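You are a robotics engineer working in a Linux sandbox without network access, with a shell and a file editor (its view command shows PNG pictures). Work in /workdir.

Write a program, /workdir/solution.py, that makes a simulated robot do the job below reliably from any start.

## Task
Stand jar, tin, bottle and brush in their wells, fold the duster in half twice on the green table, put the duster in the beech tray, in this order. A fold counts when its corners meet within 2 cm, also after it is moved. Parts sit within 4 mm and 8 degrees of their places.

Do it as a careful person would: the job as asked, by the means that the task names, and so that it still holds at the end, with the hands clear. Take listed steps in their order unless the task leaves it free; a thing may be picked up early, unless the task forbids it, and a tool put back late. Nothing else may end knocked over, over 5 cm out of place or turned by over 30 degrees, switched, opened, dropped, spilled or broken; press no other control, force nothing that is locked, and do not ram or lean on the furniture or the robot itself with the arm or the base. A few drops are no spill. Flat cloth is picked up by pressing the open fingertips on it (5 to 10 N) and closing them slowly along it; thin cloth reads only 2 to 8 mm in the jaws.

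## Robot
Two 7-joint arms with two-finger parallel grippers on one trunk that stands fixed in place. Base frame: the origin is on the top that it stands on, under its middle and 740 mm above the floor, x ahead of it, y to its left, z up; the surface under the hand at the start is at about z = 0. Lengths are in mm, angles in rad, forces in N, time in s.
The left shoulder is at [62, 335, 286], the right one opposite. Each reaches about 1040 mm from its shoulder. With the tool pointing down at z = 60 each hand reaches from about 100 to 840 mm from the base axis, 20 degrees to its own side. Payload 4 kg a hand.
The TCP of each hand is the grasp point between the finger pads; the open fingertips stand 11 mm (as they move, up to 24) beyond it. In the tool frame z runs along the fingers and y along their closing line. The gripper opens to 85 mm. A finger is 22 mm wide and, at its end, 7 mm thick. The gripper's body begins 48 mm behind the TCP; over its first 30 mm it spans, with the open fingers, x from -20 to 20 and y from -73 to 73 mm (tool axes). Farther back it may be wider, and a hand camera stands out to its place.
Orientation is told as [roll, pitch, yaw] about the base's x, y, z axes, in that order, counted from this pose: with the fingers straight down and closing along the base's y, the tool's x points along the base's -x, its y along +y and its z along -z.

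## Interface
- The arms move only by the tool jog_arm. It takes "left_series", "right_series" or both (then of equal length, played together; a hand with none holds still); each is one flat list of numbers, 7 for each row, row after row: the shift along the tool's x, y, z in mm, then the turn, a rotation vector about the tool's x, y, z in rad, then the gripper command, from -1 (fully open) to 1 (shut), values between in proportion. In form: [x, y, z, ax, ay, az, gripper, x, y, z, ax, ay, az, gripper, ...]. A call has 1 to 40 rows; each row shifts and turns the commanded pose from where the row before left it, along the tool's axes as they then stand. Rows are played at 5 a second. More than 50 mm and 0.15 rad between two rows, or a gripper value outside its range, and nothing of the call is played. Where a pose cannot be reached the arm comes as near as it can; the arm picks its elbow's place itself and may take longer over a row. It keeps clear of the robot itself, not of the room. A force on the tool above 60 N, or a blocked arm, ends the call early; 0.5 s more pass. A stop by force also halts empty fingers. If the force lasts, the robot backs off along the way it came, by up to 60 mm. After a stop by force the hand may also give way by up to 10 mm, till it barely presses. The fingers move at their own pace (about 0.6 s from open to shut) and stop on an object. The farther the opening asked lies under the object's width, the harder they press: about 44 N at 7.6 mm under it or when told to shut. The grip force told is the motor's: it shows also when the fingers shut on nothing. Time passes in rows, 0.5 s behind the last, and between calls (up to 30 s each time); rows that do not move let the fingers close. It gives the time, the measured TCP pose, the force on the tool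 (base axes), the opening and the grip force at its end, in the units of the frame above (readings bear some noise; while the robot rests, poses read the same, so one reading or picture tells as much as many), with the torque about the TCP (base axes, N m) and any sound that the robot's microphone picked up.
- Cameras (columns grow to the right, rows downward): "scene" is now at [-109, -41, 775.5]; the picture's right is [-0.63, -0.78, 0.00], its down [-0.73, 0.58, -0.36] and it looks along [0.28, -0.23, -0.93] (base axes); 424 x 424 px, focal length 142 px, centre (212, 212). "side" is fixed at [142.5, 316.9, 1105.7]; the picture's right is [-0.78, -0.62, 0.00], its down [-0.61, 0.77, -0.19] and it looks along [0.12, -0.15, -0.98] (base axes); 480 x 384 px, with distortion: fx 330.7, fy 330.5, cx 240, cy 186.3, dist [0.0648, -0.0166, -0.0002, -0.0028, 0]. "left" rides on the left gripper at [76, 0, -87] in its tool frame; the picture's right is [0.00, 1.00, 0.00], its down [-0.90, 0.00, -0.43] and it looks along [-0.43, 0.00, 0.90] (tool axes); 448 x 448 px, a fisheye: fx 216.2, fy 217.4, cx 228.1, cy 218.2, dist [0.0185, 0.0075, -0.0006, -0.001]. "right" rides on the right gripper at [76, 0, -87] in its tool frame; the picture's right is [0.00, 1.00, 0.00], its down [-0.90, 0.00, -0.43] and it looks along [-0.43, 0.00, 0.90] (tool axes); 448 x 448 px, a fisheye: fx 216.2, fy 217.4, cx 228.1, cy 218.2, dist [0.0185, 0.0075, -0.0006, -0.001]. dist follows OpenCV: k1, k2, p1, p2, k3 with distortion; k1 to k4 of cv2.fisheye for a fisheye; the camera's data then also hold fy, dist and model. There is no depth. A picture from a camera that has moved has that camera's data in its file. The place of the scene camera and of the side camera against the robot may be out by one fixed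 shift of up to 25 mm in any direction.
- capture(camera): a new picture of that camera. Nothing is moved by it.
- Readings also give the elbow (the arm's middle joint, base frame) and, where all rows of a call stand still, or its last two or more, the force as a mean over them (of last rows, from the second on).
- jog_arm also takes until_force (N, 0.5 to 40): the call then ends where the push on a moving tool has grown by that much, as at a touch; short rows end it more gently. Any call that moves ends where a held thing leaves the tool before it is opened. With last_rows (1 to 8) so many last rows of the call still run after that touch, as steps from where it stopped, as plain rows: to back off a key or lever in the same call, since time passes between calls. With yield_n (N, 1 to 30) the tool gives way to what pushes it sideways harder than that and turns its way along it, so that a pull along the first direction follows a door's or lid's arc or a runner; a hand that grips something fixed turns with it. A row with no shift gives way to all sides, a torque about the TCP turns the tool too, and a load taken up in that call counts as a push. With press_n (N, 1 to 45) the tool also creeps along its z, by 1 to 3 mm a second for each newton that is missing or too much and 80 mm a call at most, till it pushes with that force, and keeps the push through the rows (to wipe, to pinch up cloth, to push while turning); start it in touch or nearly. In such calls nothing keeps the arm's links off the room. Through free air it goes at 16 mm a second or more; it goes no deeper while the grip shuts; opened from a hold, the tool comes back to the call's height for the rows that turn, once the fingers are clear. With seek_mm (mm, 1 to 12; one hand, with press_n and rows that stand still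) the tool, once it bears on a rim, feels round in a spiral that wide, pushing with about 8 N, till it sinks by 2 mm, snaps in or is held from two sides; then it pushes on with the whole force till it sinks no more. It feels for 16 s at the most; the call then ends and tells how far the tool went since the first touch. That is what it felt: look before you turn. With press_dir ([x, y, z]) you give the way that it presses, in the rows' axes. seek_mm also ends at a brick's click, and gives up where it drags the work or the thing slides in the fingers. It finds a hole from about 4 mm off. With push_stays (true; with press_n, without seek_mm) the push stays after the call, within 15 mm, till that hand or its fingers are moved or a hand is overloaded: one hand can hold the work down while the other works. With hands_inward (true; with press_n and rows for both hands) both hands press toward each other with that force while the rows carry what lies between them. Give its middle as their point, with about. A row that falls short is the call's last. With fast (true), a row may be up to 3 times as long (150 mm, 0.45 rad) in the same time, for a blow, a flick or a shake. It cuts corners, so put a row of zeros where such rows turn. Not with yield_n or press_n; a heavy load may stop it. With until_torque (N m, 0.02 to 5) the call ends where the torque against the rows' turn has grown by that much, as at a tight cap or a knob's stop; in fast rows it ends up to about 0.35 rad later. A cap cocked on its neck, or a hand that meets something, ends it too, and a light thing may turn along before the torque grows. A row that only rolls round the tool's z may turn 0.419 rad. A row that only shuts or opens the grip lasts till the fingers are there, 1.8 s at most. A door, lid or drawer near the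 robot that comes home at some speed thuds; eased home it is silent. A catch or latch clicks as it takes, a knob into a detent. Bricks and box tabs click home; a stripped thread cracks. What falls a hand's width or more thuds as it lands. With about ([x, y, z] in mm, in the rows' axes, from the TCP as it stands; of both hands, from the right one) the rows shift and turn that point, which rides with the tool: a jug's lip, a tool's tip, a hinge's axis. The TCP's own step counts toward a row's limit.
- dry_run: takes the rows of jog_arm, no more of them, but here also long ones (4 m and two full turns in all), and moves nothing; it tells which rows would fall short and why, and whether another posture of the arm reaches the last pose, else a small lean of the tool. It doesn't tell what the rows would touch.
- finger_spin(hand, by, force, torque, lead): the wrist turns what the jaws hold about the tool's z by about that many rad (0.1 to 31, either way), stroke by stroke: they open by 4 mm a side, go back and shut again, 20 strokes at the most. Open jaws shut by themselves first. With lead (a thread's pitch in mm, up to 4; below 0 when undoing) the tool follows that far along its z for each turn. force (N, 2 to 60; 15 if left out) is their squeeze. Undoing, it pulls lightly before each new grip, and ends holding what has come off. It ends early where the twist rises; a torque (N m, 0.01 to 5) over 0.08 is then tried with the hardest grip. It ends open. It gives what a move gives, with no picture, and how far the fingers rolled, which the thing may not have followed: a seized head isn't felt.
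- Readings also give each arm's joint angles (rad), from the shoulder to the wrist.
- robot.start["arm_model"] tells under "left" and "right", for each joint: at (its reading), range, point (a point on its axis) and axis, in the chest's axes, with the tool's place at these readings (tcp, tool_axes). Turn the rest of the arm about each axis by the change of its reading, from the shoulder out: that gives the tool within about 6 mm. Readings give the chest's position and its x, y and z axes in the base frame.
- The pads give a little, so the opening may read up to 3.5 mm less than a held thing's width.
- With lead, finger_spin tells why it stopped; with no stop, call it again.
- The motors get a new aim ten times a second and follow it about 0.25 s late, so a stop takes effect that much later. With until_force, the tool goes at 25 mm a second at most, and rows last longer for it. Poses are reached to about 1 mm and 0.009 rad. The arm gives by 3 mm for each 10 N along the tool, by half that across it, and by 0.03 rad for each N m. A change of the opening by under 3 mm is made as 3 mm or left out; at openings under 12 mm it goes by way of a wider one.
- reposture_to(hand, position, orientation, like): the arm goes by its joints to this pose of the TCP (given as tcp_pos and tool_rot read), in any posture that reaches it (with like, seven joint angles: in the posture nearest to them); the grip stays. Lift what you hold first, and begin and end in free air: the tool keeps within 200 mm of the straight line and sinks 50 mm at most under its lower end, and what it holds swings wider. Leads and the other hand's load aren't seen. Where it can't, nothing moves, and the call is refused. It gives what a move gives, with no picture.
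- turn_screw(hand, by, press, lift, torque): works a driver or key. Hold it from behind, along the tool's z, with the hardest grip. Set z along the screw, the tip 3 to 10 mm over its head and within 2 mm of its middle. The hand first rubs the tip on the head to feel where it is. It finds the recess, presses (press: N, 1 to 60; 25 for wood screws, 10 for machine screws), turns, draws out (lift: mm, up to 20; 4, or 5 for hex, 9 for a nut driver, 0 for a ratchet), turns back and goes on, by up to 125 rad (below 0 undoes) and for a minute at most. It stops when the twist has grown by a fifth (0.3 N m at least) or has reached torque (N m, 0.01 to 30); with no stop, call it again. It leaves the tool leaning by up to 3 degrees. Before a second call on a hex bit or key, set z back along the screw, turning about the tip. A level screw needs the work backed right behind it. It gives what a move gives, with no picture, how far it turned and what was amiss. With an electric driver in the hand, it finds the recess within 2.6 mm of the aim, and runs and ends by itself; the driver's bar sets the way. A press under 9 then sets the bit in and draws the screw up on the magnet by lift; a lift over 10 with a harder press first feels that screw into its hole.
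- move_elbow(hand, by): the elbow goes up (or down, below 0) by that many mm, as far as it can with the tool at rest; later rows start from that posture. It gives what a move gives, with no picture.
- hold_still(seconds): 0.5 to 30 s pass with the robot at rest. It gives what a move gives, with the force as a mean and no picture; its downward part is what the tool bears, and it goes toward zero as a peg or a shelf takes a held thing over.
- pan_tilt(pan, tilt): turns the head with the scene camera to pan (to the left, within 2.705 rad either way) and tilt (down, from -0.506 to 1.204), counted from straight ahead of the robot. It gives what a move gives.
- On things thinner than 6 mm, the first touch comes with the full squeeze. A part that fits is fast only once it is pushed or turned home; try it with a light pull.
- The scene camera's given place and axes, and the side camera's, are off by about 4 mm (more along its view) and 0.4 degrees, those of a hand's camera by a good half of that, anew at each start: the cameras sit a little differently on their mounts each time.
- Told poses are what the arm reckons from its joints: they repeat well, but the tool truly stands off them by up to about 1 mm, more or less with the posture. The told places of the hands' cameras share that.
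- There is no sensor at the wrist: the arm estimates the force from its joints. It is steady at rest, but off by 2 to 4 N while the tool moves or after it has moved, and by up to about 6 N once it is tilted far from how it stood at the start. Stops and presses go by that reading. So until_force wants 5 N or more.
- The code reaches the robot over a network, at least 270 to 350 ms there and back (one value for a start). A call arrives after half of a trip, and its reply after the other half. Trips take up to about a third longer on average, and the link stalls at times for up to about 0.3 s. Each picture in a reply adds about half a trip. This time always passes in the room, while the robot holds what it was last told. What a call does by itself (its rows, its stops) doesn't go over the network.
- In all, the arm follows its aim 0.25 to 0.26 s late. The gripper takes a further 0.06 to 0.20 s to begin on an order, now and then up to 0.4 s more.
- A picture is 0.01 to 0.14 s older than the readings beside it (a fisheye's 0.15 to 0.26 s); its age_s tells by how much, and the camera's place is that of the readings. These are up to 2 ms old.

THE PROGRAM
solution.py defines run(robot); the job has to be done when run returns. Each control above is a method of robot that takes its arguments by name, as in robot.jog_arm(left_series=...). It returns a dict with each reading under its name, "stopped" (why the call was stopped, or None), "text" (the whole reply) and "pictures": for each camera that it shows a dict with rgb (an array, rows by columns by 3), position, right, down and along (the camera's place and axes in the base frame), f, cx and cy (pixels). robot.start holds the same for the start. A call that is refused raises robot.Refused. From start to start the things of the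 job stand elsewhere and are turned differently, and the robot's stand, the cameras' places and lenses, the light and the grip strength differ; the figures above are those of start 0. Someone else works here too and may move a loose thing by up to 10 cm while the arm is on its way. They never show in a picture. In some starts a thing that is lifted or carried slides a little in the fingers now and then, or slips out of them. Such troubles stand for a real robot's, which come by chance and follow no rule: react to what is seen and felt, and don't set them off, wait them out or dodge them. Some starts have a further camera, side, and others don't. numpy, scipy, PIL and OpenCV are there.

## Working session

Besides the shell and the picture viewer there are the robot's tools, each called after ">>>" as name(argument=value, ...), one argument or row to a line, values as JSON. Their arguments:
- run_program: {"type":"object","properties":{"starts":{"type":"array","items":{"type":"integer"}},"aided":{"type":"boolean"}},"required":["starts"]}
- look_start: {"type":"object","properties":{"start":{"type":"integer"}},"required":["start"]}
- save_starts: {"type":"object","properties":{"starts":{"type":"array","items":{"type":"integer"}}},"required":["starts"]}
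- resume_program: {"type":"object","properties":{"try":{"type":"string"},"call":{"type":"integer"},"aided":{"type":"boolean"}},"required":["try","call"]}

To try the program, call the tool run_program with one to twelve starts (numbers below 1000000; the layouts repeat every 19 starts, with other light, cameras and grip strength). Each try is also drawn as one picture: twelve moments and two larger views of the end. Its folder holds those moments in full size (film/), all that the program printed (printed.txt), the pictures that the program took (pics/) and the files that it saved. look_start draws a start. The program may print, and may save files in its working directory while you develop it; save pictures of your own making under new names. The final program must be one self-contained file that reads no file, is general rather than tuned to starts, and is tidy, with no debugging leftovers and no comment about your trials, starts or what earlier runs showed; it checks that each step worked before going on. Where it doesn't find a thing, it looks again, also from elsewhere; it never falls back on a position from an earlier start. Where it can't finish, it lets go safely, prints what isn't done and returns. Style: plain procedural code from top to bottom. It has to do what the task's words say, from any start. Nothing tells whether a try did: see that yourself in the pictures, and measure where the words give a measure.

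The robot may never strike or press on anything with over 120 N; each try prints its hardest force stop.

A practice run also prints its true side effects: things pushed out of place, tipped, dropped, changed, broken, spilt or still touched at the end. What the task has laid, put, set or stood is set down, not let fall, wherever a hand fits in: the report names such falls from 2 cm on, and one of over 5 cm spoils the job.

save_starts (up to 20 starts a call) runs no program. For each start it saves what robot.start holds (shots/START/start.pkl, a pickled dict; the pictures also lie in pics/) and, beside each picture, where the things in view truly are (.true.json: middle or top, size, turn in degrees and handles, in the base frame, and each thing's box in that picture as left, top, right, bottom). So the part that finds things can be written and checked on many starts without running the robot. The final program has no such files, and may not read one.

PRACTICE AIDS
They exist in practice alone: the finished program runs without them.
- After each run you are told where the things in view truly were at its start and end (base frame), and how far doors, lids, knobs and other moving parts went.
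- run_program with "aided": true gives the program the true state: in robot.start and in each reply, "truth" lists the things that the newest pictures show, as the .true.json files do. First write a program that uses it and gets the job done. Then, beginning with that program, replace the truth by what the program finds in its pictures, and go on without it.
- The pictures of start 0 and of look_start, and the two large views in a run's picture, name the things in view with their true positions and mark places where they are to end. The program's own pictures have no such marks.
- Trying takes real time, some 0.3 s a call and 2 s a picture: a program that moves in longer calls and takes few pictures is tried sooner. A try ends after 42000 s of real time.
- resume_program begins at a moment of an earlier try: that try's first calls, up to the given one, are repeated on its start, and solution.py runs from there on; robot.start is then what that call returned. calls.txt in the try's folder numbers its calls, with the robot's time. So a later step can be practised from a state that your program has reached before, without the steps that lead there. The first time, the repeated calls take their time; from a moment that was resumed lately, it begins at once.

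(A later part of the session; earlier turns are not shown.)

View /workdir/out/t.png

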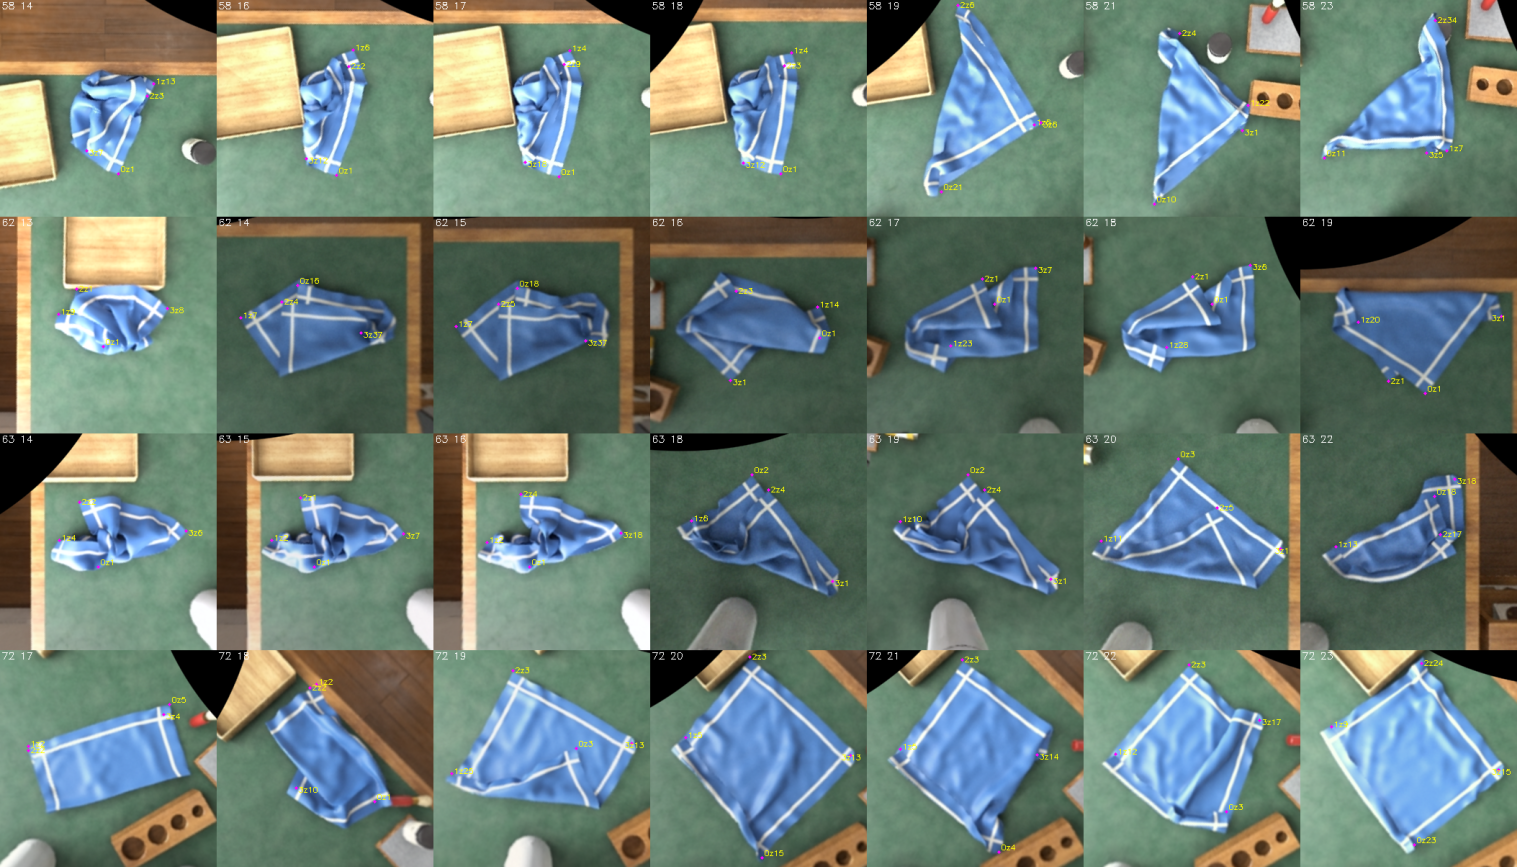

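```bash
cd /workdir; wc -l src/*.py; cat dev/build.sh; cat src/h_duster_moves.py
```

```text
   110 src/a_geometry.py
   156 src/b_model.py
   216 src/c_motion.py
   213 src/d_vision.py
   260 src/e_survey.py
   316 src/f_items.py
   241 src/g_duster_sight.py
   340 src/h_duster_moves.py
    91 src/i_tow.py
   307 src/j_duster.py
  2250 total
cd /workdir; cat src/[a-y]_*.py $1 > solution.py


# ---------------------------------------------------------------- handling the duster

PINCH_OPENING = 38.0
# The most that the jaws read on one pinched layer of cloth.
ONE_LAYER = 2.75
DICE = np.random.default_rng(0)
LEANS = np.arange(-1.2, 1.21, 0.1)
# The stations of the fingertips when hanging cloth is laid down. Its hem is dragged a little as soon as it touches, which
# draws its corners out. Each is: how far from the end, in hanging lengths and in drags, and the height in hanging lengths.
LAY_CURVE = np.array([(1.03, 1.15, 1.15), (1.0, 1.0, 1.01), (0.9, 0.78, 0.9), (0.79, 0.3, 0.79), (0.5, 0.07, 0.5), (0.2, 0, 0.21), (0, 0, 0)])


def reaching(hand, tips, facing, lean, way):
    """The poses with shut fingertips at `tips` that lean by `lean`, and along `way` as far as reach demands."""
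    leans = lean[..., None, :] + way[..., None, :] * LEANS[:, None]
    costs = (strain(hand, tip_pose(tips[..., None, :], tool_axes(facing[..., None], leans))) + 0.4 * LEANS ** 2
             + 9 * (norm(leans) > 0.72 + tips[..., 2:] / 600))
    return tip_pose(tips, tool_axes(facing, lean + way * LEANS[np.argmin(costs, -1)][..., None]))


def holding(hand, tips, facing, lean=np.zeros(3)):
    """The poses that hold cloth at `tips`."""
    return reaching(hand, tips, facing + 0 * tips[..., 0], lean, unit(at_height(tips - SHOULDER[hand])))


def pinching(hand, tips, facing, lean=np.zeros(3)):
    """The poses that pinch cloth under `tips`: they lean only so that both fingertips stay level."""
    return reaching(hand, at_height(tips, ground(tips)), facing, lean, heading(facing))


def tips_of(pose):
    return pose[0] + pose[1][..., 2] * tip_length(0.0)


def over(pose, height, opening):
    """A pinching pose with the fingers this far open and their lowest edges this much higher."""
    return tip_pose(tips_of(pose) + UP * (height + 11 * abs(pose[1][2, 0])), pose[1], opening)


def hand_cost(hand, poses):
    """How hard these poses are for one arm near the cloth; from 1 on they should not be tried."""
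    points = in_base(poses, hand_hull(PINCH_OPENING)[::3])
    return (strain(hand, poses) + tight(room_gap(hand, poses), 10, 50) + 0.3 * norm(lean_of(poses[1])) ** 2
            + 0.02 * wrap(facing_of(poses[1]) - angle_of(poses[0] - SHOULDER[hand])) ** 2 + missed_cost(hand, poses)
            + tight(things_gap(points, ("duster", "board")), 8, 30)
            + tight(things_gap(points, set(scene["solids"]) - {"board"}), -1, 2))


def solo_cost(hand, poses):
    """The same while the other arm is parked."""
    return hand_cost(hand, poses) + tight(arm_gap(hand, poses, scene["park"][OTHER[hand]]), 25, 80)


def pair_cost(poses):
    """The same for both arms together. The hands may come closer to each other than the links, whose places are less sure."""
    gaps = ball_gaps("left", poses["left"], poses["right"])
    links = np.minimum(gaps[..., :11, :].min((-1, -2)), gaps[..., :11].min((-1, -2)))
    return np.maximum(*(hand_cost(hand, poses[hand]) for hand in HANDS)) + tight(gaps.min((-1, -2)), -2, 25) + tight(links, 20, 90)


def footing_cost(poses, opening=PINCH_OPENING):
    """How badly the open fingertips stand at these poses: both should be on the table, and at one height."""
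    tips = tips_of(poses)[..., None, :] + poses[1][..., None, :, 1] * np.linspace(-1, 1, 5)[:, None] * (opening / 2 + 7)
    heights = np.array([ground(tips, margin) for margin in (-10, 10)])
    return np.ptp(heights, axis=(0, -1)) / 6 + tight(-box_distance(tips, scene["table"]).max(-1), 0, 10)


def reach_cost(hand, points):
    """A rough and quick measure of how hard it is for a hand to work at these points."""
    offset = at_height(points - SHOULDER[hand])
    return tight(norm(offset), 170, 330) + tight(-norm(offset), -860, -620) + tight(SIDE[hand] * angle_of(offset), -1.55, -1.2)


def lying_cost(points, stays=True):
    """How bad it is for cloth to lie at these points or, where it does not stay, to be dragged over them."""
    tall = np.min([box_distance(points, scene["solids"][name][0]) for name in ("holder", "tray")], 0)
    uneven = (0.5 * tight(-box_distance(points, scene["table"]), -15, 35)
              + 0.6 * np.minimum(tight(box_distance(points, scene["solids"]["board"][0]), -10, 20), 1.5))
    costs = tight(tall, 0, 35) + tight(feet_gap(points), -5, 30) + np.where(stays, uneven, np.minimum(uneven / 3, 0.4))
    return costs.max(-1) + costs.mean(-1)


def lanes(hang, drag, width, hands):
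    """Free lanes in reach of the hands: the middles of their front ends, their directions and their costs."""
    ends = grid(scene["table"][0], 750, 20).reshape(-1, 3)
    ends = ends[(ends[:, 0] > 0) & (lying_cost(ends[:, None]) < 2.5) & (np.max([reach_cost(hand, ends) for hand in hands], 0) < 1.5)]
    backs = np.r_[np.linspace(-HEM, hang + 10, 7), hang + drag * np.array([0.4, 0.7, 1.0])]
    back, aside = (a.ravel()[:, None] for a in np.meshgrid(backs, np.linspace(-width / 2, width / 2, 7)))
    ways = heading(scene["table"][1] + np.arange(36) * np.pi / 18)
    costs = np.array([lying_cost(ends[:, None] - way * back + across(way) * aside, back[:, 0] < hang + 11) for way in ways])
    return np.broadcast_to(ends, costs.shape + (3,)), np.broadcast_to(ways[:, None], costs.shape + (3,)), costs


def best_lanes(ends, ways, costs, each=5):
    """Keep a few cheap lanes of each direction that lie apart from each other."""
    rows, costs, kept = np.arange(len(costs)), costs.copy(), []
    for _ in range(each):
        columns = np.argmin(costs, 1)
        kept.append((ends[rows, columns], ways[rows, columns], costs[rows, columns]))
        costs[norm(ends - ends[rows, columns, None]) < 35] = np.inf
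    ends, ways, costs = (np.concatenate(part) for part in zip(*kept))
    good = costs < costs.min() + 3
    return ends[good], ways[good], costs[good]


def laying_tips(ends, ways, hang, drag):
    """The stations of the fingertips on the lanes."""
    back = hang * LAY_CURVE[:, :1] + drag * LAY_CURVE[:, 1:2]
    return at_height(ends[..., None, :] - ways[..., None, :] * back, np.maximum(hang * LAY_CURVE[:, 2], 11.0))


def holds(hand):
    return arm[hand, "opening"] < 1 and opening_of(hand) > 0.5


def step_aside(poses):
    """One hand is to wait aside while the other swings between its pose and its park. Gives that hand and where it waits."""
    ring = heading(np.arange(12) * np.pi / 6)
    shifts = np.concatenate([np.zeros((1, 3))] + [ring * far + UP * rise for far in (50, 100, 160) for rise in (0, 120)])
    options = []
    for hand in HANDS:
        other = OTHER[hand]
        sweep = from_polar(other, np.linspace(to_polar(other, poses[other]), to_polar(other, scene["park"][other]), 12))
        steps = shifted(poses[hand], shifts[:, None] * np.array([0.25, 0.6, 1.0])[:, None])
        steps = steps[0], np.broadcast_to(steps[1], steps[0].shape + (3,))
        costs = (pair_cost({hand: steps, other: poses[other]}).max(-1) + norm(shifts) / 400
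                 + tight(arm_gap(hand, (steps[0][:, -1:], steps[1][:, -1:]), sweep).min(-1), 20, 110))
        options.append((costs.min(), hand, shifted(poses[hand], shifts[np.argmin(costs)])))
    return min(options, key=lambda option: option[0])[1:]


def approach(poses, opening):
    """Bring one hand, or both, to these poses over the cloth."""
    if len(poses) == 1:
        (hand, pose), = poses.items()
        go(hand, pose, opening=opening)
        return
    hand, wait = step_aside(poses)
    for each, pose in ((hand, wait), (OTHER[hand], poses[OTHER[hand]])):
        (go if each == hand else travel)(each, pose, opening=opening)
        raise_elbow(each, 40)
    if not move(hand, poses[hand]):
        arm[hand, "missed"] += [poses[hand], shifted(poses[hand], -UP * 90)]
        raise Trouble("the hands cannot come so close to each other")


def part_hands():
    """Take two hands that have worked together out of each other's way."""
    hand, wait = step_aside({hand: pose_of(hand) for hand in HANDS})
    move(hand, wait)
    park(OTHER[hand])


def gather(poses, width, depth, pace=7.5):
    """Press the open fingertips on the cloth at these poses, shut them slowly and lift a little."""
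    jog({hand: [over(pose, 30, width)] for hand, pose in poses.items()})
    levels = dict.fromkeys(poses, -depth)
    if not jog({hand: [over(pose, -depth, width)] for hand, pose in poses.items()}, pressing=True, until_force=14 + 2 * depth):
        for hand, pose in poses.items():
            if not move(hand, over(pose, -depth, width), until_force=6) and not arm["readings"]["stopped"]:
                arm[hand, "missed"].append(pose)
                raise Trouble(f"the {hand} hand cannot reach the duster there")
            levels[hand] = max(pose_of(hand)[0][2] - over(pose, 0, width)[0][2] - 2, -depth)
    print("pressed", levels, [arm["readings"][hand + "_contact_force"][2] for hand in poses])  # DEBUG
    openings = [*np.arange(width, 0, -pace), 0.0, 0.0, 0.0]
    jog({hand: [over(pose, levels[hand] + 0.6 * (1 - opening / width), opening) for opening in openings] for hand, pose in poses.items()},
        dict.fromkeys(poses, openings), pressing=True)
    arm["shut"] = [opening_of(hand) for hand in poses]  # DEBUG
    jog({hand: [over(pose, levels[hand] + height, 0.0) for height in (4, 8, 25)] for hand, pose in poses.items()})
    print("lifted", [opening_of(hand) for hand in poses])  # DEBUG
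    arm["lifted"] = [opening_of(hand) for hand in poses]  # DEBUG


def pinch(poses, width=PINCH_OPENING, depth=1.0, pace=7.5):
    """Bring one hand or both to the cloth and pick it up at these poses."""
    approach({hand: over(pose, 90, width) for hand, pose in poses.items()}, width)
    gather(poses, width, depth, pace)
    for hand in poses:
        if not holds(hand):
            raise Trouble(f"the {hand} hand has not caught the duster")


def catch_both_layers(plan):
    """The first hand is to hold two layers. While its opening tells of only one, it pinches anew close by."""
    hand, width = plan["first"], plan["opening"]
    pose = plan["take"][hand]
    inward = unit(tips_of(plan["take"][OTHER[hand]]) - tips_of(pose))
    for bite, aside in ((-5.0, 0.0), (0.0, -5.0), (7.0, 5.0), (-7.0, 8.0)):
        if opening_of(hand) > ONE_LAYER:
            return
        print("again", hand, opening_of(hand), bite, aside)  # DEBUG
        arm["again"] = arm.get("again", []) + [opening_of(hand)]  # DEBUG
        move(hand, over(pose, 4, 0.0))
        jog({hand: [over(pose, height, width) for height in (4, 4, 4, 12)]}, {hand: [width] * 4})
        gather({hand: shifted(pose, inward * bite + across(inward) * aside)}, width, plan["depth"])
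    if opening_of(hand) <= ONE_LAYER:
        raise Trouble("only the upper layer of the duster comes up")


def carry(paths, step):
    """Take the cloth through the hands' poses. If one of two hands loses it, the other goes on."""
    for _ in range(3):
        jog({hand: list(zip(*path)) for hand, path in paths.items()}, step=step)
        if not any(holds(hand) for hand in paths):
            raise Trouble("the duster has slipped out of the fingers")
        misses = np.max([norm(path[0] - pose_of(hand)[0]) for hand, path in paths.items()], 0)
        if misses[-1] < 12:
            return
        print("carry", arm["readings"]["stopped"], misses.round())  # DEBUG
        ahead = min(np.argmin(misses) + 1, len(misses) - 1)
        if not arm["readings"]["stopped"]:
            for hand, path in paths.items():
                arm[hand, "missed"] += [(path[0][ahead], path[1][ahead])] * (f"{hand} hand out of reach" in arm["readings"]["text"])
        paths = {hand: (path[0][ahead:], path[1][ahead:]) for hand, path in paths.items()}


def let_go(hands, opening=30.0, ahead=np.zeros(3)):
    """Set the cloth down, open the fingers and draw them out of it, upward and a little ahead."""
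    for _ in hands:
        heights = {hand: tips_of(pose_of(hand))[2] - ground(tips_of(pose_of(hand))) for hand in hands}
        if max(heights.values()) > 20:
            jog({hand: [shifted(pose_of(hand), UP * min(14 - heights[hand], 0))] for hand in hands}, until_force=8)
    for hand in hands:
        arm[hand, "opening"] = opening
    jog({hand: [shifted(pose_of(hand), UP * rise + ahead * min(rise, 40)) for rise in (0, 0, 0, 8, 28, 60, 110)] for hand in hands})
    if len(hands) == 2:
        part_hands()


def expect_duster(middle):
    scene["solids"]["duster"] = (at_height(middle), 0.0, 250.0, 250.0), 60.0


def carry_alone(hand, body, path, height, step):
    """Peel the pinched cloth off the table toward its body, swing it over to a lane and lay it along the path."""
    shares = np.array([0.0, 0.2, 0.5, 0.8, 1.0])
    start = tips_of(pose_of(hand))
    carry({hand: holding(hand, at_height(start + (body - start) * shares[:, None], np.linspace(start[2], height, 5)),
                         facing_of(pose_of(hand)[1]))}, step)
    above_lane = holding(hand, at_height(tips_of(path)[0], height), facing_of(path[1][0]))
    travel(hand, above_lane, lowest=min(above_lane[0][2], pose_of(hand)[0][2]), step=step + 10)
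    carry({hand: path}, step)


def pair_takes(points, inwards, style):
    """The ways to pinch at two points, from which the directions `inwards` lead toward each other.

    Each is: its cost, the index of the left hand's point, the hands' spins against those directions,
    how far the wrists lean apart, and the poses.
    """
    takes = []
    close = norm(points[0] - points[1]).min() < 230
    for first, apart in itertools.product((0, 1), (0.0, 0.2) if close else (0.0,)):
        leans = -max(apart, style["tilt"]) * inwards[0], -apart * inwards[1]
        choices = [[(spin, pinching(hand, points[index], angle_of(inwards[index]) + spin, leans[index])) for spin in (0, np.pi)]
                   for hand, index in zip(HANDS, (first, 1 - first))]
        for left, right in itertools.product(*choices):
            poses = {"left": left[1], "right": right[1]}
            tilt = -np.sum(lean_of(poses[HANDS[first]][1]) * inwards[0], -1)
            cost = (pair_cost(poses) + sum(footing_cost(pose, style["opening"]) for pose in poses.values()) + apart
                    + 50 * style["tilt"] * np.maximum(style["tilt"] - 0.1 - tilt, 0) ** 2)
            takes.append((cost, first, (left[0], right[0]), max(apart, 0.4 * style["tilt"]), poses))
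    return takes


def line_cost(middles, ways, style):
    """How hard it is to pinch in this style at both ends of these lines."""
    points = middles - ways * style["span"] / 2, middles + ways * style["span"] / 2
    return np.min([take[0] for take in pair_takes(points, (ways, -ways), style)], 0)


def pair_lanes(style):
    """Good lanes for both hands to lay the cloth on in this style."""
    ends, ways, costs = lanes(style["hang"], style["drag"], style["width"], HANDS)
    for back in (0, style["hang"] + style["drag"]):
        sides = [ends - ways * back + across(ways) * sign * style["span"] / 2 for sign in (1, -1)]
        costs = costs + np.minimum(*(reach_cost("left", a) + reach_cost("right", b) for a, b in (sides, sides[::-1]))) / 2
    return best_lanes(ends, ways, costs + norm(ends - scene["solids"]["duster"][0][0]) / 3000)


def plan_pair(points, inwards, body, style, ends, ways, costs):
    """Plan to lift the cloth at two points, stretch it and lay it on one of the lanes.

    The cloth on the side `body` of the points is to trail behind them.
    """
    span, hang = style["span"], style["hang"]
    best = {"cost": np.inf}
    lay = laying_tips(ends, ways, hang, style["drag"])
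    shares = np.linspace(0, 1, 6)[:-1, None]
    lead = ways[:, None] * style["lead"] * np.r_[0 * shares, np.linspace(0, 1, len(LAY_CURVE))[:, None]]
    top = at_height(np.mean(points, 0) + unit(body) * style["draw"], lay[0, 0, 2])
    arch = UP * 90 * (norm(lay[:, :1] - top) > 200)[..., None] * (shares > 0)
    middles = np.concatenate([top + (lay[:, :1] - top) * shares + arch, lay], 1)
    for take_cost, first, spins, apart, poses in sorted(pair_takes(points, inwards, style), key=lambda take: take[0])[:4]:
        if take_cost > 4 or take_cost + costs.min() > best["cost"]:
            break
        line = unit(points[first] - points[1 - first])
        swings = wrap(angle_of(across(ways) * np.sign(across(line) @ body)) - angle_of(line))
        lines = heading(angle_of(line) + swings[:, None] * np.r_[shares[:, 0], np.ones(len(LAY_CURVE))])
        paths = {hand: holding(hand, middles + lines * SIDE[hand] * span / 2, angle_of(-lines * SIDE[hand]) + spin,
                               lines * SIDE[hand] * (apart + 0.1 * (span < 170)) + lead) for hand, spin in zip(HANDS, spins)}
        hem = (middles - UP * hang)[:, :5, None] + lines[:, :5, None] * np.linspace(-0.5, 0.5, 7)[:, None] * style["width"]
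        total = (take_cost + costs + 1.5 * pair_cost(paths).max(-1) + 0.1 * np.abs(swings)
                 + sum(np.sum((lean_of(path[1][:, -1]) - lead[:, -1]) * ways, -1) ** 2 for path in paths.values())
                 + np.max(tight(things_gap(hem, ("duster", "board", "tray")), 0, 25) + tight(feet_gap(hem).min(-1), -10, 30), -1))
        index = np.argmin(total)
        if total[index] < best["cost"]:
            best = dict(style, cost=total[index], take=poses, first=HANDS[first], middle=ends[index] - ways[index] * hang / 2, way=ways[index],
                        lines=lines[index], paths={hand: (path[0][index], path[1][index]) for hand, path in paths.items()})
    return best


def span_of(poses):
    return norm(tips_of(poses["left"]) - tips_of(poses["right"]))


def lift_and_lay(plan):
    """Pinch with both hands, lift the cloth until it hangs, stretch it until it is taut, and lay it on its lane."""
    def stations(first, last, span):
        slack = plan["lines"][first:last] * (plan["span"] - span) / 2
        return {hand: (path[0][first:last] - SIDE[hand] * slack, path[1][first:last]) for hand, path in plan["paths"].items()}

    print("pair", round(plan["cost"], 2), round(plan["span"]), [tips_of(plan["take"][hand]).round().tolist() for hand in HANDS], "->",  # DEBUG
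          [tips_of(plan["paths"][hand])[-1].round().tolist() for hand in HANDS], plan["way"].round(2))  # DEBUG
    arm["plan"] = plan  # DEBUG
    pinch(plan["take"], plan["opening"], plan["depth"])
    if plan["tilt"]:
        catch_both_layers(plan)
    span = min(span_of(plan["take"]), plan["span"])
    carry(stations(0, 1, span), plan["step"])
    if span < plan["span"] - 5:
        jog({hand: list(zip(*path)) for hand, path in stations(0, 1, plan["span"]).items()}, until_force=5)
        span = span_of({hand: pose_of(hand) for hand in HANDS}) - 6 * bool(arm["readings"]["stopped"])
        print("taut", round(span), arm["readings"]["stopped"], [(arm["readings"][hand + "_contact_force"], opening_of(hand)) for hand in HANDS])  # DEBUG
    carry(stations(1, 6, span), plan["step"])
    carry(stations(6, None, span), 22)
    expect_duster(plan["middle"])
    let_go(HANDS, plan["release"], plan["way"] * max(plan["lead"], 0))
```

```bash
cd /workdir; cat src/j_duster.py
```

```text
# ---------------------------------------------------------------- spreading, folding and putting away

# How two hands lift and lay the cloth: the distance between them, the cloth's width and hanging length, its drag,
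# how far they draw back as they lift, how far the first wrist leans outward at the pinch and both lean ahead at the end,
# how deep they press, their openings before and after, their pace.
SPREAD = dict(span=200.0, width=DUSTER, hang=DUSTER - 34, drag=70.0, draw=90.0, tilt=0.0, lead=-0.35,
              depth=1.0, opening=PINCH_OPENING, release=30.0, step=30.0)
STRETCH = dict(SPREAD, span=330.0, width=380.0, hang=250.0, drag=40.0, draw=0.0, lead=0.0)
FIRST_FOLD = dict(SPREAD, span=278.0, width=DUSTER + 24, hang=150.0, drag=150.0, draw=0.0, lead=0.0, release=26.0, step=25.0)
SECOND_FOLD = dict(span=130.0, width=DUSTER / 2 + 30, hang=155.0, drag=150.0, draw=0.0, tilt=0.4, lead=0.4,
                   depth=2.0, opening=40.0, release=20.0, step=15.0)
# The drags for a fold, each with its price: the shorter ones are for where there is little room.
FOLD_DRAGS = (150.0, 0.0), (110.0, 0.6), (70.0, 1.6)
# A pinch near a corner would tuck it under, so it keeps this far from the crosses.
CORNER_CLEARANCE = 32.0


def clear_part(sight, trace):
    """The part of a trace that is not near a corner, nor near an end where a corner may be hidden."""
    along = 4.0 * np.arange(len(trace))
    from_end = np.minimum(along, along[::-1])
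    clear, apart = from_end >= 44, np.ones(len(trace), bool)
    for _, place, _ in sight["crosses"]:
        index = np.argmin(norm(trace - place))
        if norm(trace[index] - place) < 8 and from_end[index] < 40:
            clear |= (from_end >= 16) & (np.abs(along - along[index]) < CROSSES_APART - 2 * CORNER_CLEARANCE)
        apart &= norm(trace - place) > CORNER_CLEARANCE
    usable = np.flatnonzero(clear & apart)
    return trace[usable[0]:usable[-1] + 1] if len(usable) else trace[:0]


def body_side(sight, point, line):
    """The direction across the line in which more of the cloth lies."""
    side = across(unit(line))
    return side * (1 if side @ (at_height(sight["points"][sight["mask"]].mean(0)) - point) > 0 else -1)


def edge_holds(sight):
    """Pairs of points on one stripe: (cost, points, their ways to each other, the length of stripe between them)."""
    pairs = []
    for trace in sight["traces"][:4]:
        part = clear_part(sight, trace)
        count = min(len(part), int(SPREAD["span"] / 4) + 1)
        for length in {count, min(count, 36)}:
            for first in {0, len(part) - length} if length < count else {(len(part) - length) // 2}:
                piece = part[first:first + length]
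                if length > 29 and norm(piece[0] - piece[-1]) > 112:
                    span = 4.0 * (length - 1)
                    inwards = unit(piece[8] - piece[0]), unit(piece[-9] - piece[-1])
                    pairs.append(((SPREAD["span"] - span) / 50 + DICE.uniform(0, 0.4), piece[[0, -1]], inwards, span))
    return sorted(pairs, key=lambda pair: pair[0])


def far_holds(sight):
    """Pairs of points far apart that lie near the hem, or at the ends of the heap: (cost, points)."""
    places = [(0.0, point) for trace in sight["traces"] if len(clear_part(sight, trace)) for point in clear_part(sight, trace)[[0, -1]]]
    places += [(1 - score, place + way * CORNER_CLEARANCE) for score, place, ways in sight["crosses"] for way in ways]
    cloth = at_height(sight["points"][sight["mask"]])
    for way in heading(sight["box"][1] + np.arange(8) * np.pi / 4):
        ring = cloth[np.abs(norm(cloth - cloth[np.argmax(cloth @ way)]) - 66) < 4]
        places.append((0.8, ring.mean(0)))
    inner = ndimage.binary_erosion(sight["mask"], iterations=4).astype(np.float32)
    places = [(doubt + DICE.uniform(0, 0.3), point) for doubt, point in places if read_at(sight, inner, point) > 0.5
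              and all(norm(point - place) > CORNER_CLEARANCE - 3 for _, place, _ in sight["crosses"])]
    pairs = [(doubt_a + doubt_b + max(STRETCH["span"] - norm(b - a), 0) / 80, np.array([a, b]))
             for (doubt_a, a), (doubt_b, b) in itertools.combinations(places, 2) if 130 < norm(b - a) < STRETCH["span"] + 20]
    return sorted(pairs, key=lambda pair: pair[0])


def plan_spread(sight, inset):
    """The best plan to lift the duster by one edge, pinching this far inside its stripe, and lay it out flat."""
    best, pairs = {"cost": np.inf}, edge_holds(sight)
    if not pairs:
        return best
    ends, ways, costs = pair_lanes(SPREAD)
    middles = ends - ways * CROSSES_APART / 2
    costs = costs + np.minimum(line_cost(middles, across(ways), FIRST_FOLD), 0.5 + line_cost(middles, ways, FIRST_FOLD))
    for cost, points, inwards, span in pairs:
        if cost + 0.3 < best["cost"]:
            body = body_side(sight, np.mean(points, 0), points[1] - points[0])
            plan = plan_pair(points + body * inset, inwards, body, dict(SPREAD, span=span), ends, ways, costs - costs.min())
            print("edge", round(span), round(cost, 2), round(plan["cost"], 2))  # DEBUG
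            best = min(best, dict(plan, cost=plan["cost"] + cost), key=lambda option: option["cost"])
    return best


def plan_stretch(sight):
    """The best plan to lift the duster by two points far apart: pulled taut, it falls into one plain fold and shows an edge."""
    best, (ends, ways, costs) = {"cost": np.inf}, pair_lanes(STRETCH)
    costs = costs + np.minimum(*(line_cost(ends - ways * 100 + across(ways) * sign * 80, unit(ways + across(ways) * sign), SPREAD)
                                 for sign in (1, -1)))
    for (cost, points), sign in itertools.product(far_holds(sight)[:10], (1, -1)):
        if cost + 0.3 < best["cost"]:
            line = unit(points[1] - points[0])
            plan = plan_pair(points, (line, -line), across(line) * sign, STRETCH, ends, ways, costs - costs.min())
            best = min(best, dict(plan, cost=plan["cost"] + cost), key=lambda option: option["cost"])
    return best


def single_holds(sight):
    """Points to lift the duster by with one hand: (cost, point, the direction to the hem). Best is an end of a long stripe."""
    holds_found = []
    for trace in sight["traces"]:
        part = clear_part(sight, trace)
        for point in part[[0, len(part) // 2, -1]] if len(part) else []:
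            index = np.argmin(norm(trace - point))
            hem = -body_side(sight, point, trace[index + 4] - trace[index - 4])
            holds_found.append((-max(index, len(trace) - index) / 50 - len(trace) / 100, point, hem))
    for score, place, ways in sight["crosses"]:
        holds_found += [(-score / 2, place + way * CORNER_CLEARANCE, -other) for way, other in (ways, ways[::-1])]
    inner = at_height(sight["points"][ndimage.binary_erosion(sight["mask"], iterations=12)])
    for point in DICE.permutation(inner)[:20]:
        if all(norm(point - place) > 2 * CORNER_CLEARANCE for _, place, _ in sight["crosses"]):
            holds_found.append((1 - norm(point - sight["box"][0]) / 200, point, unit(point - sight["box"][0])))
    return holds_found


def hang_and_lay(sight):
    """Lift the duster with one hand until it hangs, and draw it out, edges upward, where both hands reach it."""
    hang = 1.25 * DUSTER
    hold_costs, points, hems = (np.repeat(part, 12, 0) for part in zip(*single_holds(sight)))
    turns = np.tile(np.arange(12) * np.pi / 6, len(points) // 12)
    hold_costs = hold_costs + 0.5 * np.cos(turns) ** 2 + DICE.uniform(0, 0.3, len(turns))
    options = []
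    for hand in HANDS:
        takes = pinching(hand, points, angle_of(hems) + turns)
        take_costs = solo_cost(hand, takes) + footing_cost(takes)
        if take_costs.min() > 4:
            continue
        ends, ways, costs = lanes(hang, 30.0, 190.0, [hand])
        waists = [ends - ways * back for back in (0, 0.7 * hang)]
        costs = costs + sum(reach_cost(each, waist) for each in HANDS for waist in waists) / 2 + reach_cost(hand, ends - ways * hang)
        ends, ways, costs = best_lanes(ends, ways, costs)
        costs = costs + line_cost(ends - ways * 150, ways, dict(STRETCH, span=300.0)) + DICE.uniform(0, 0.2, len(costs))
        tips = laying_tips(ends, ways, hang, 30.0)
        facings = angle_of(-ways)[:, None] + turns[:12, None, None]
        paths = holding(hand, tips + 0 * facings[..., None], facings)
        lay_costs = costs + solo_cost(hand, paths).max(-1)
        twists = 0.5 * (1 - np.cos(turns[:, None] - turns[:12]))
        total = (hold_costs + take_costs)[:, None] + twists + lay_costs.min(1)
        take, spin = np.unravel_index(np.argmin(total), total.shape)
        lane = np.argmin(lay_costs[spin])
        options.append((total.min(), hand, (takes[0][take], takes[1][take]), (paths[0][spin, lane], paths[1][spin, lane]),
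                        ends[lane] - ways[lane] * hang / 2))
    if not options:
        raise Trouble("no hand can get at the duster")
    cost, hand, take, path, middle = min(options, key=lambda option: option[0])
    print("hang", hand, round(cost, 2), tips_of(take).round(), "->", tips_of(path)[[0, -1]].round().tolist())  # DEBUG
    pinch({hand: take})
    carry_alone(hand, sight["box"][0], path, hang + 130, 30.0)
    expect_duster(middle)
    let_go([hand])


def plan_first_fold(lines):
    """The cloth is to hang from one of these middle lines, so that its halves fall together, and be laid down like that."""
    best, floor = {"cost": np.inf}, np.inf
    for drag, price in FOLD_DRAGS:
        if price + 0.3 > best["cost"]:
            break
        ends, ways, costs = pair_lanes(dict(FIRST_FOLD, drag=drag))
        costs = costs + price + line_cost(ends - ways * DUSTER / 4, ways, SECOND_FOLD)
        floor = min(floor, costs.min())
        for (doubt, (a, b), inward), sign in itertools.product(lines, (1, -1)):
            line = unit(b - a)
            style = dict(FIRST_FOLD, drag=drag, span=min(norm(b - a), CROSSES_APART) + 12)
            plan = plan_pair((a - 6 * line, b + 6 * line), (line, -line), inward * sign, style, ends, ways, costs)
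            plan.update(doubt=doubt, sign=sign)  # DEBUG
            best = min(best, dict(plan, cost=plan["cost"] + doubt / 10 + 0.2 * (sign < 0)), key=lambda option: option["cost"])
    return dict(best, floor=floor)


def plan_second_fold(half):
    """The same for the half-folded cloth. A tilted pinch close to the hem catches both its layers."""
    points = half["hem"] + half["inward"] * 17.5, half["fold"] - half["inward"] * 9
    line = unit(points[1] - points[0])
    plans = []
    for drag, price in FOLD_DRAGS:
        style = dict(SECOND_FOLD, drag=drag, span=norm(points[1] - points[0]))
        ends, ways, costs = pair_lanes(style)
        for sign in (1, -1):
            corners = ends - ways * 15 + across(ways) * sign * 53
            next_costs = np.min([start[0] for start in tow_starts(corners, unit(ways + across(ways) * sign))], 0)
            plans.append(plan_pair(points, (line, -line), across(line) * sign, style, ends, ways, costs + price + next_costs / 2))
    return min(plans, key=lambda option: option["cost"])


def tray_edges():
    box = scene["solids"]["tray"][0]
    return np.concatenate([box_edges((*box[:2], *np.subtract(box[2:], wall)), TRAY_TOP) for wall in (0, 10)])


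def look_at_tray():
    """Look straight down on the tray and fit its rim."""
    for _ in range(3):
        middle = scene["solids"]["tray"][0][0]
        view = look_at(middle + UP * TRAY_TOP, 320)
        find_tray([view], middle, 300)
        middle, angle = scene["solids"]["tray"][0][:2]
        contrast, shift, swing = snap(view, tray_edges(), middle, 10.0, 0.06)
        print("tray", round(contrast, 2), (middle + shift).round(), round(math.degrees(angle + swing), 1))  # DEBUG
        if contrast > 0.6:
            scene["solids"]["tray"] = (middle + shift, angle + swing, *TRAY_SIZE), TRAY_TOP
            return
    raise Trouble("the tray cannot be made out")


def straddle_point(sight, outward):
    """The farthest place in from the open corner where the fingertips still stand on the bare table beside it."""
    reach, aside = sight["outline"] @ outward, sight["outline"] @ across(outward)
    depth = max(depth for depth in range(1, 45) if depth == 1 or np.ptp(aside[reach > reach.max() - depth]) < STRADDLE - 12)
    tip = aside[reach > reach.max() - depth]
    return outward * (reach.max() - depth + 11) + across(outward) * (tip.min() + tip.max()) / 2


def stow(sight, quarter):
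    """Gather the folded duster's closed corner from both sides, which catches all layers, and tow it into the tray."""
    map_tows()
    plan = plan_tow(straddle_point(sight, quarter["closed"]), quarter["closed"])
    print("tow", round(plan["cost"], 2))  # DEBUG
    arm["plan"] = plan  # DEBUG
    if plan["cost"] > 12:
        raise Trouble("the duster cannot be towed from there to the tray")
    hand = plan["hand"]
    pinch({hand: plan["take"]}, STRADDLE, 8.0, 4.0)
    held("gathered", hand, quarter["closed"])  # DEBUG
    carry({hand: plan["path"]}, 22.0)
    held("laid", hand, plan["way"])  # DEBUG
    expect_duster(scene["solids"]["tray"][0][0])
    let_go([hand], 50.0, plan["way"] * 0.2)


def release_duster():
    """After a mishap: set the cloth down and lift the hands clear."""
    shut = [hand for hand in HANDS if arm[hand, "opening"] < 1]
    if shut:
        expect_duster(np.mean([pose_of(hand)[0] for hand in shut], 0))
    if any(holds(hand) for hand in shut):
        let_go(shut)
    low = [hand for hand in HANDS if pose_of(hand)[0][2] < 130]
    for hand in HANDS:
        arm[hand, "opening"] = max(arm[hand, "opening"], 30.0)
    if low:
        jog({hand: [pose_of(hand), (at_height(pose_of(hand)[0], 140), pose_of(hand)[1])] for hand in low})
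    part_hands()


def open_duster(sight, tries):
    """Take the unfolded duster one step on. Tells whether that was its first fold."""
    lines = [line for line in middle_lines(sight) if line[0] < 8 + 2 * tries["flat"]] if sight["area"] > 0.72 else []
    tries["flat"] += sight["area"] > 0.8
    if lines:
        plan = plan_first_fold(lines)
        print("fold plan", round(plan["cost"], 2), round(plan.get("floor", 9), 2))  # DEBUG
        if plan["cost"] < plan["floor"] + 4 + tries["flat"] / 2:
            record("flat", sight, plan)  # DEBUG
            lift_and_lay(plan)
            return True
    if sight["area"] < 0.34 and (quarter_of(sight) or ground(sight["box"][0]) == TRAY_FLOOR):
        hang_and_lay(sight)
        return False
    stuck, tries["area"] = abs(sight["area"] - tries["area"]) < 0.05 and sight["area"] < 0.7, sight["area"]
    plan = plan_spread(sight, 16.0 * (stuck or half_of(sight) is not None))
    if plan["cost"] > 5 or (stuck and DICE.random() < 0.3):
        other = plan_stretch(sight)
        print("stretch", round(other["cost"], 2))  # DEBUG
        plan = other if other["cost"] < plan["cost"] - 2 - 4 * (sight["area"] > 0.6) or plan["cost"] <= 5 else plan
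    if plan["cost"] < 7 + 3 * sight["area"] and not (stuck and DICE.random() < 0.3):
        lift_and_lay(plan)
    else:
        hang_and_lay(sight)
    return False


def fold_and_stow():
    """Spread the duster, fold it twice and lay it in the tray. After each step it is looked at; a bad fold is made anew."""
    folds, tries = 0, dict(flat=0, area=0.0)
    for _ in range(40):
        try:
            sight = look_at_duster(*[(400.0, 2.0), (320.0, 4.0), (240.0, 6.0)][folds])
            quarter = quarter_of(sight) if folds == 2 else None
            half = half_of(sight) if folds and not quarter else None
            record(folds, sight, quarter or half)  # DEBUG
            if quarter and ground(sight["box"][0]) == TRAY_FLOOR:
                return
            elif quarter:
                stow(sight, quarter)
            elif half and half["error"] < 24:
                map_tows()
                plan = plan_second_fold(half)
                print("second plan", round(plan["cost"], 2))  # DEBUG
                if plan["cost"] > 12:
                    folds = 0
                    continue
                folds = 2
                lift_and_lay(plan)
                look_at_tray()
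            elif folds:
                folds, tries = 0, dict(flat=0, area=0.0)
            elif open_duster(sight, tries):
                folds = 1
        except Trouble as trouble:
            print(f"Looking again: {trouble}.")
            release_duster()
    raise Trouble("the duster could not be folded")
```

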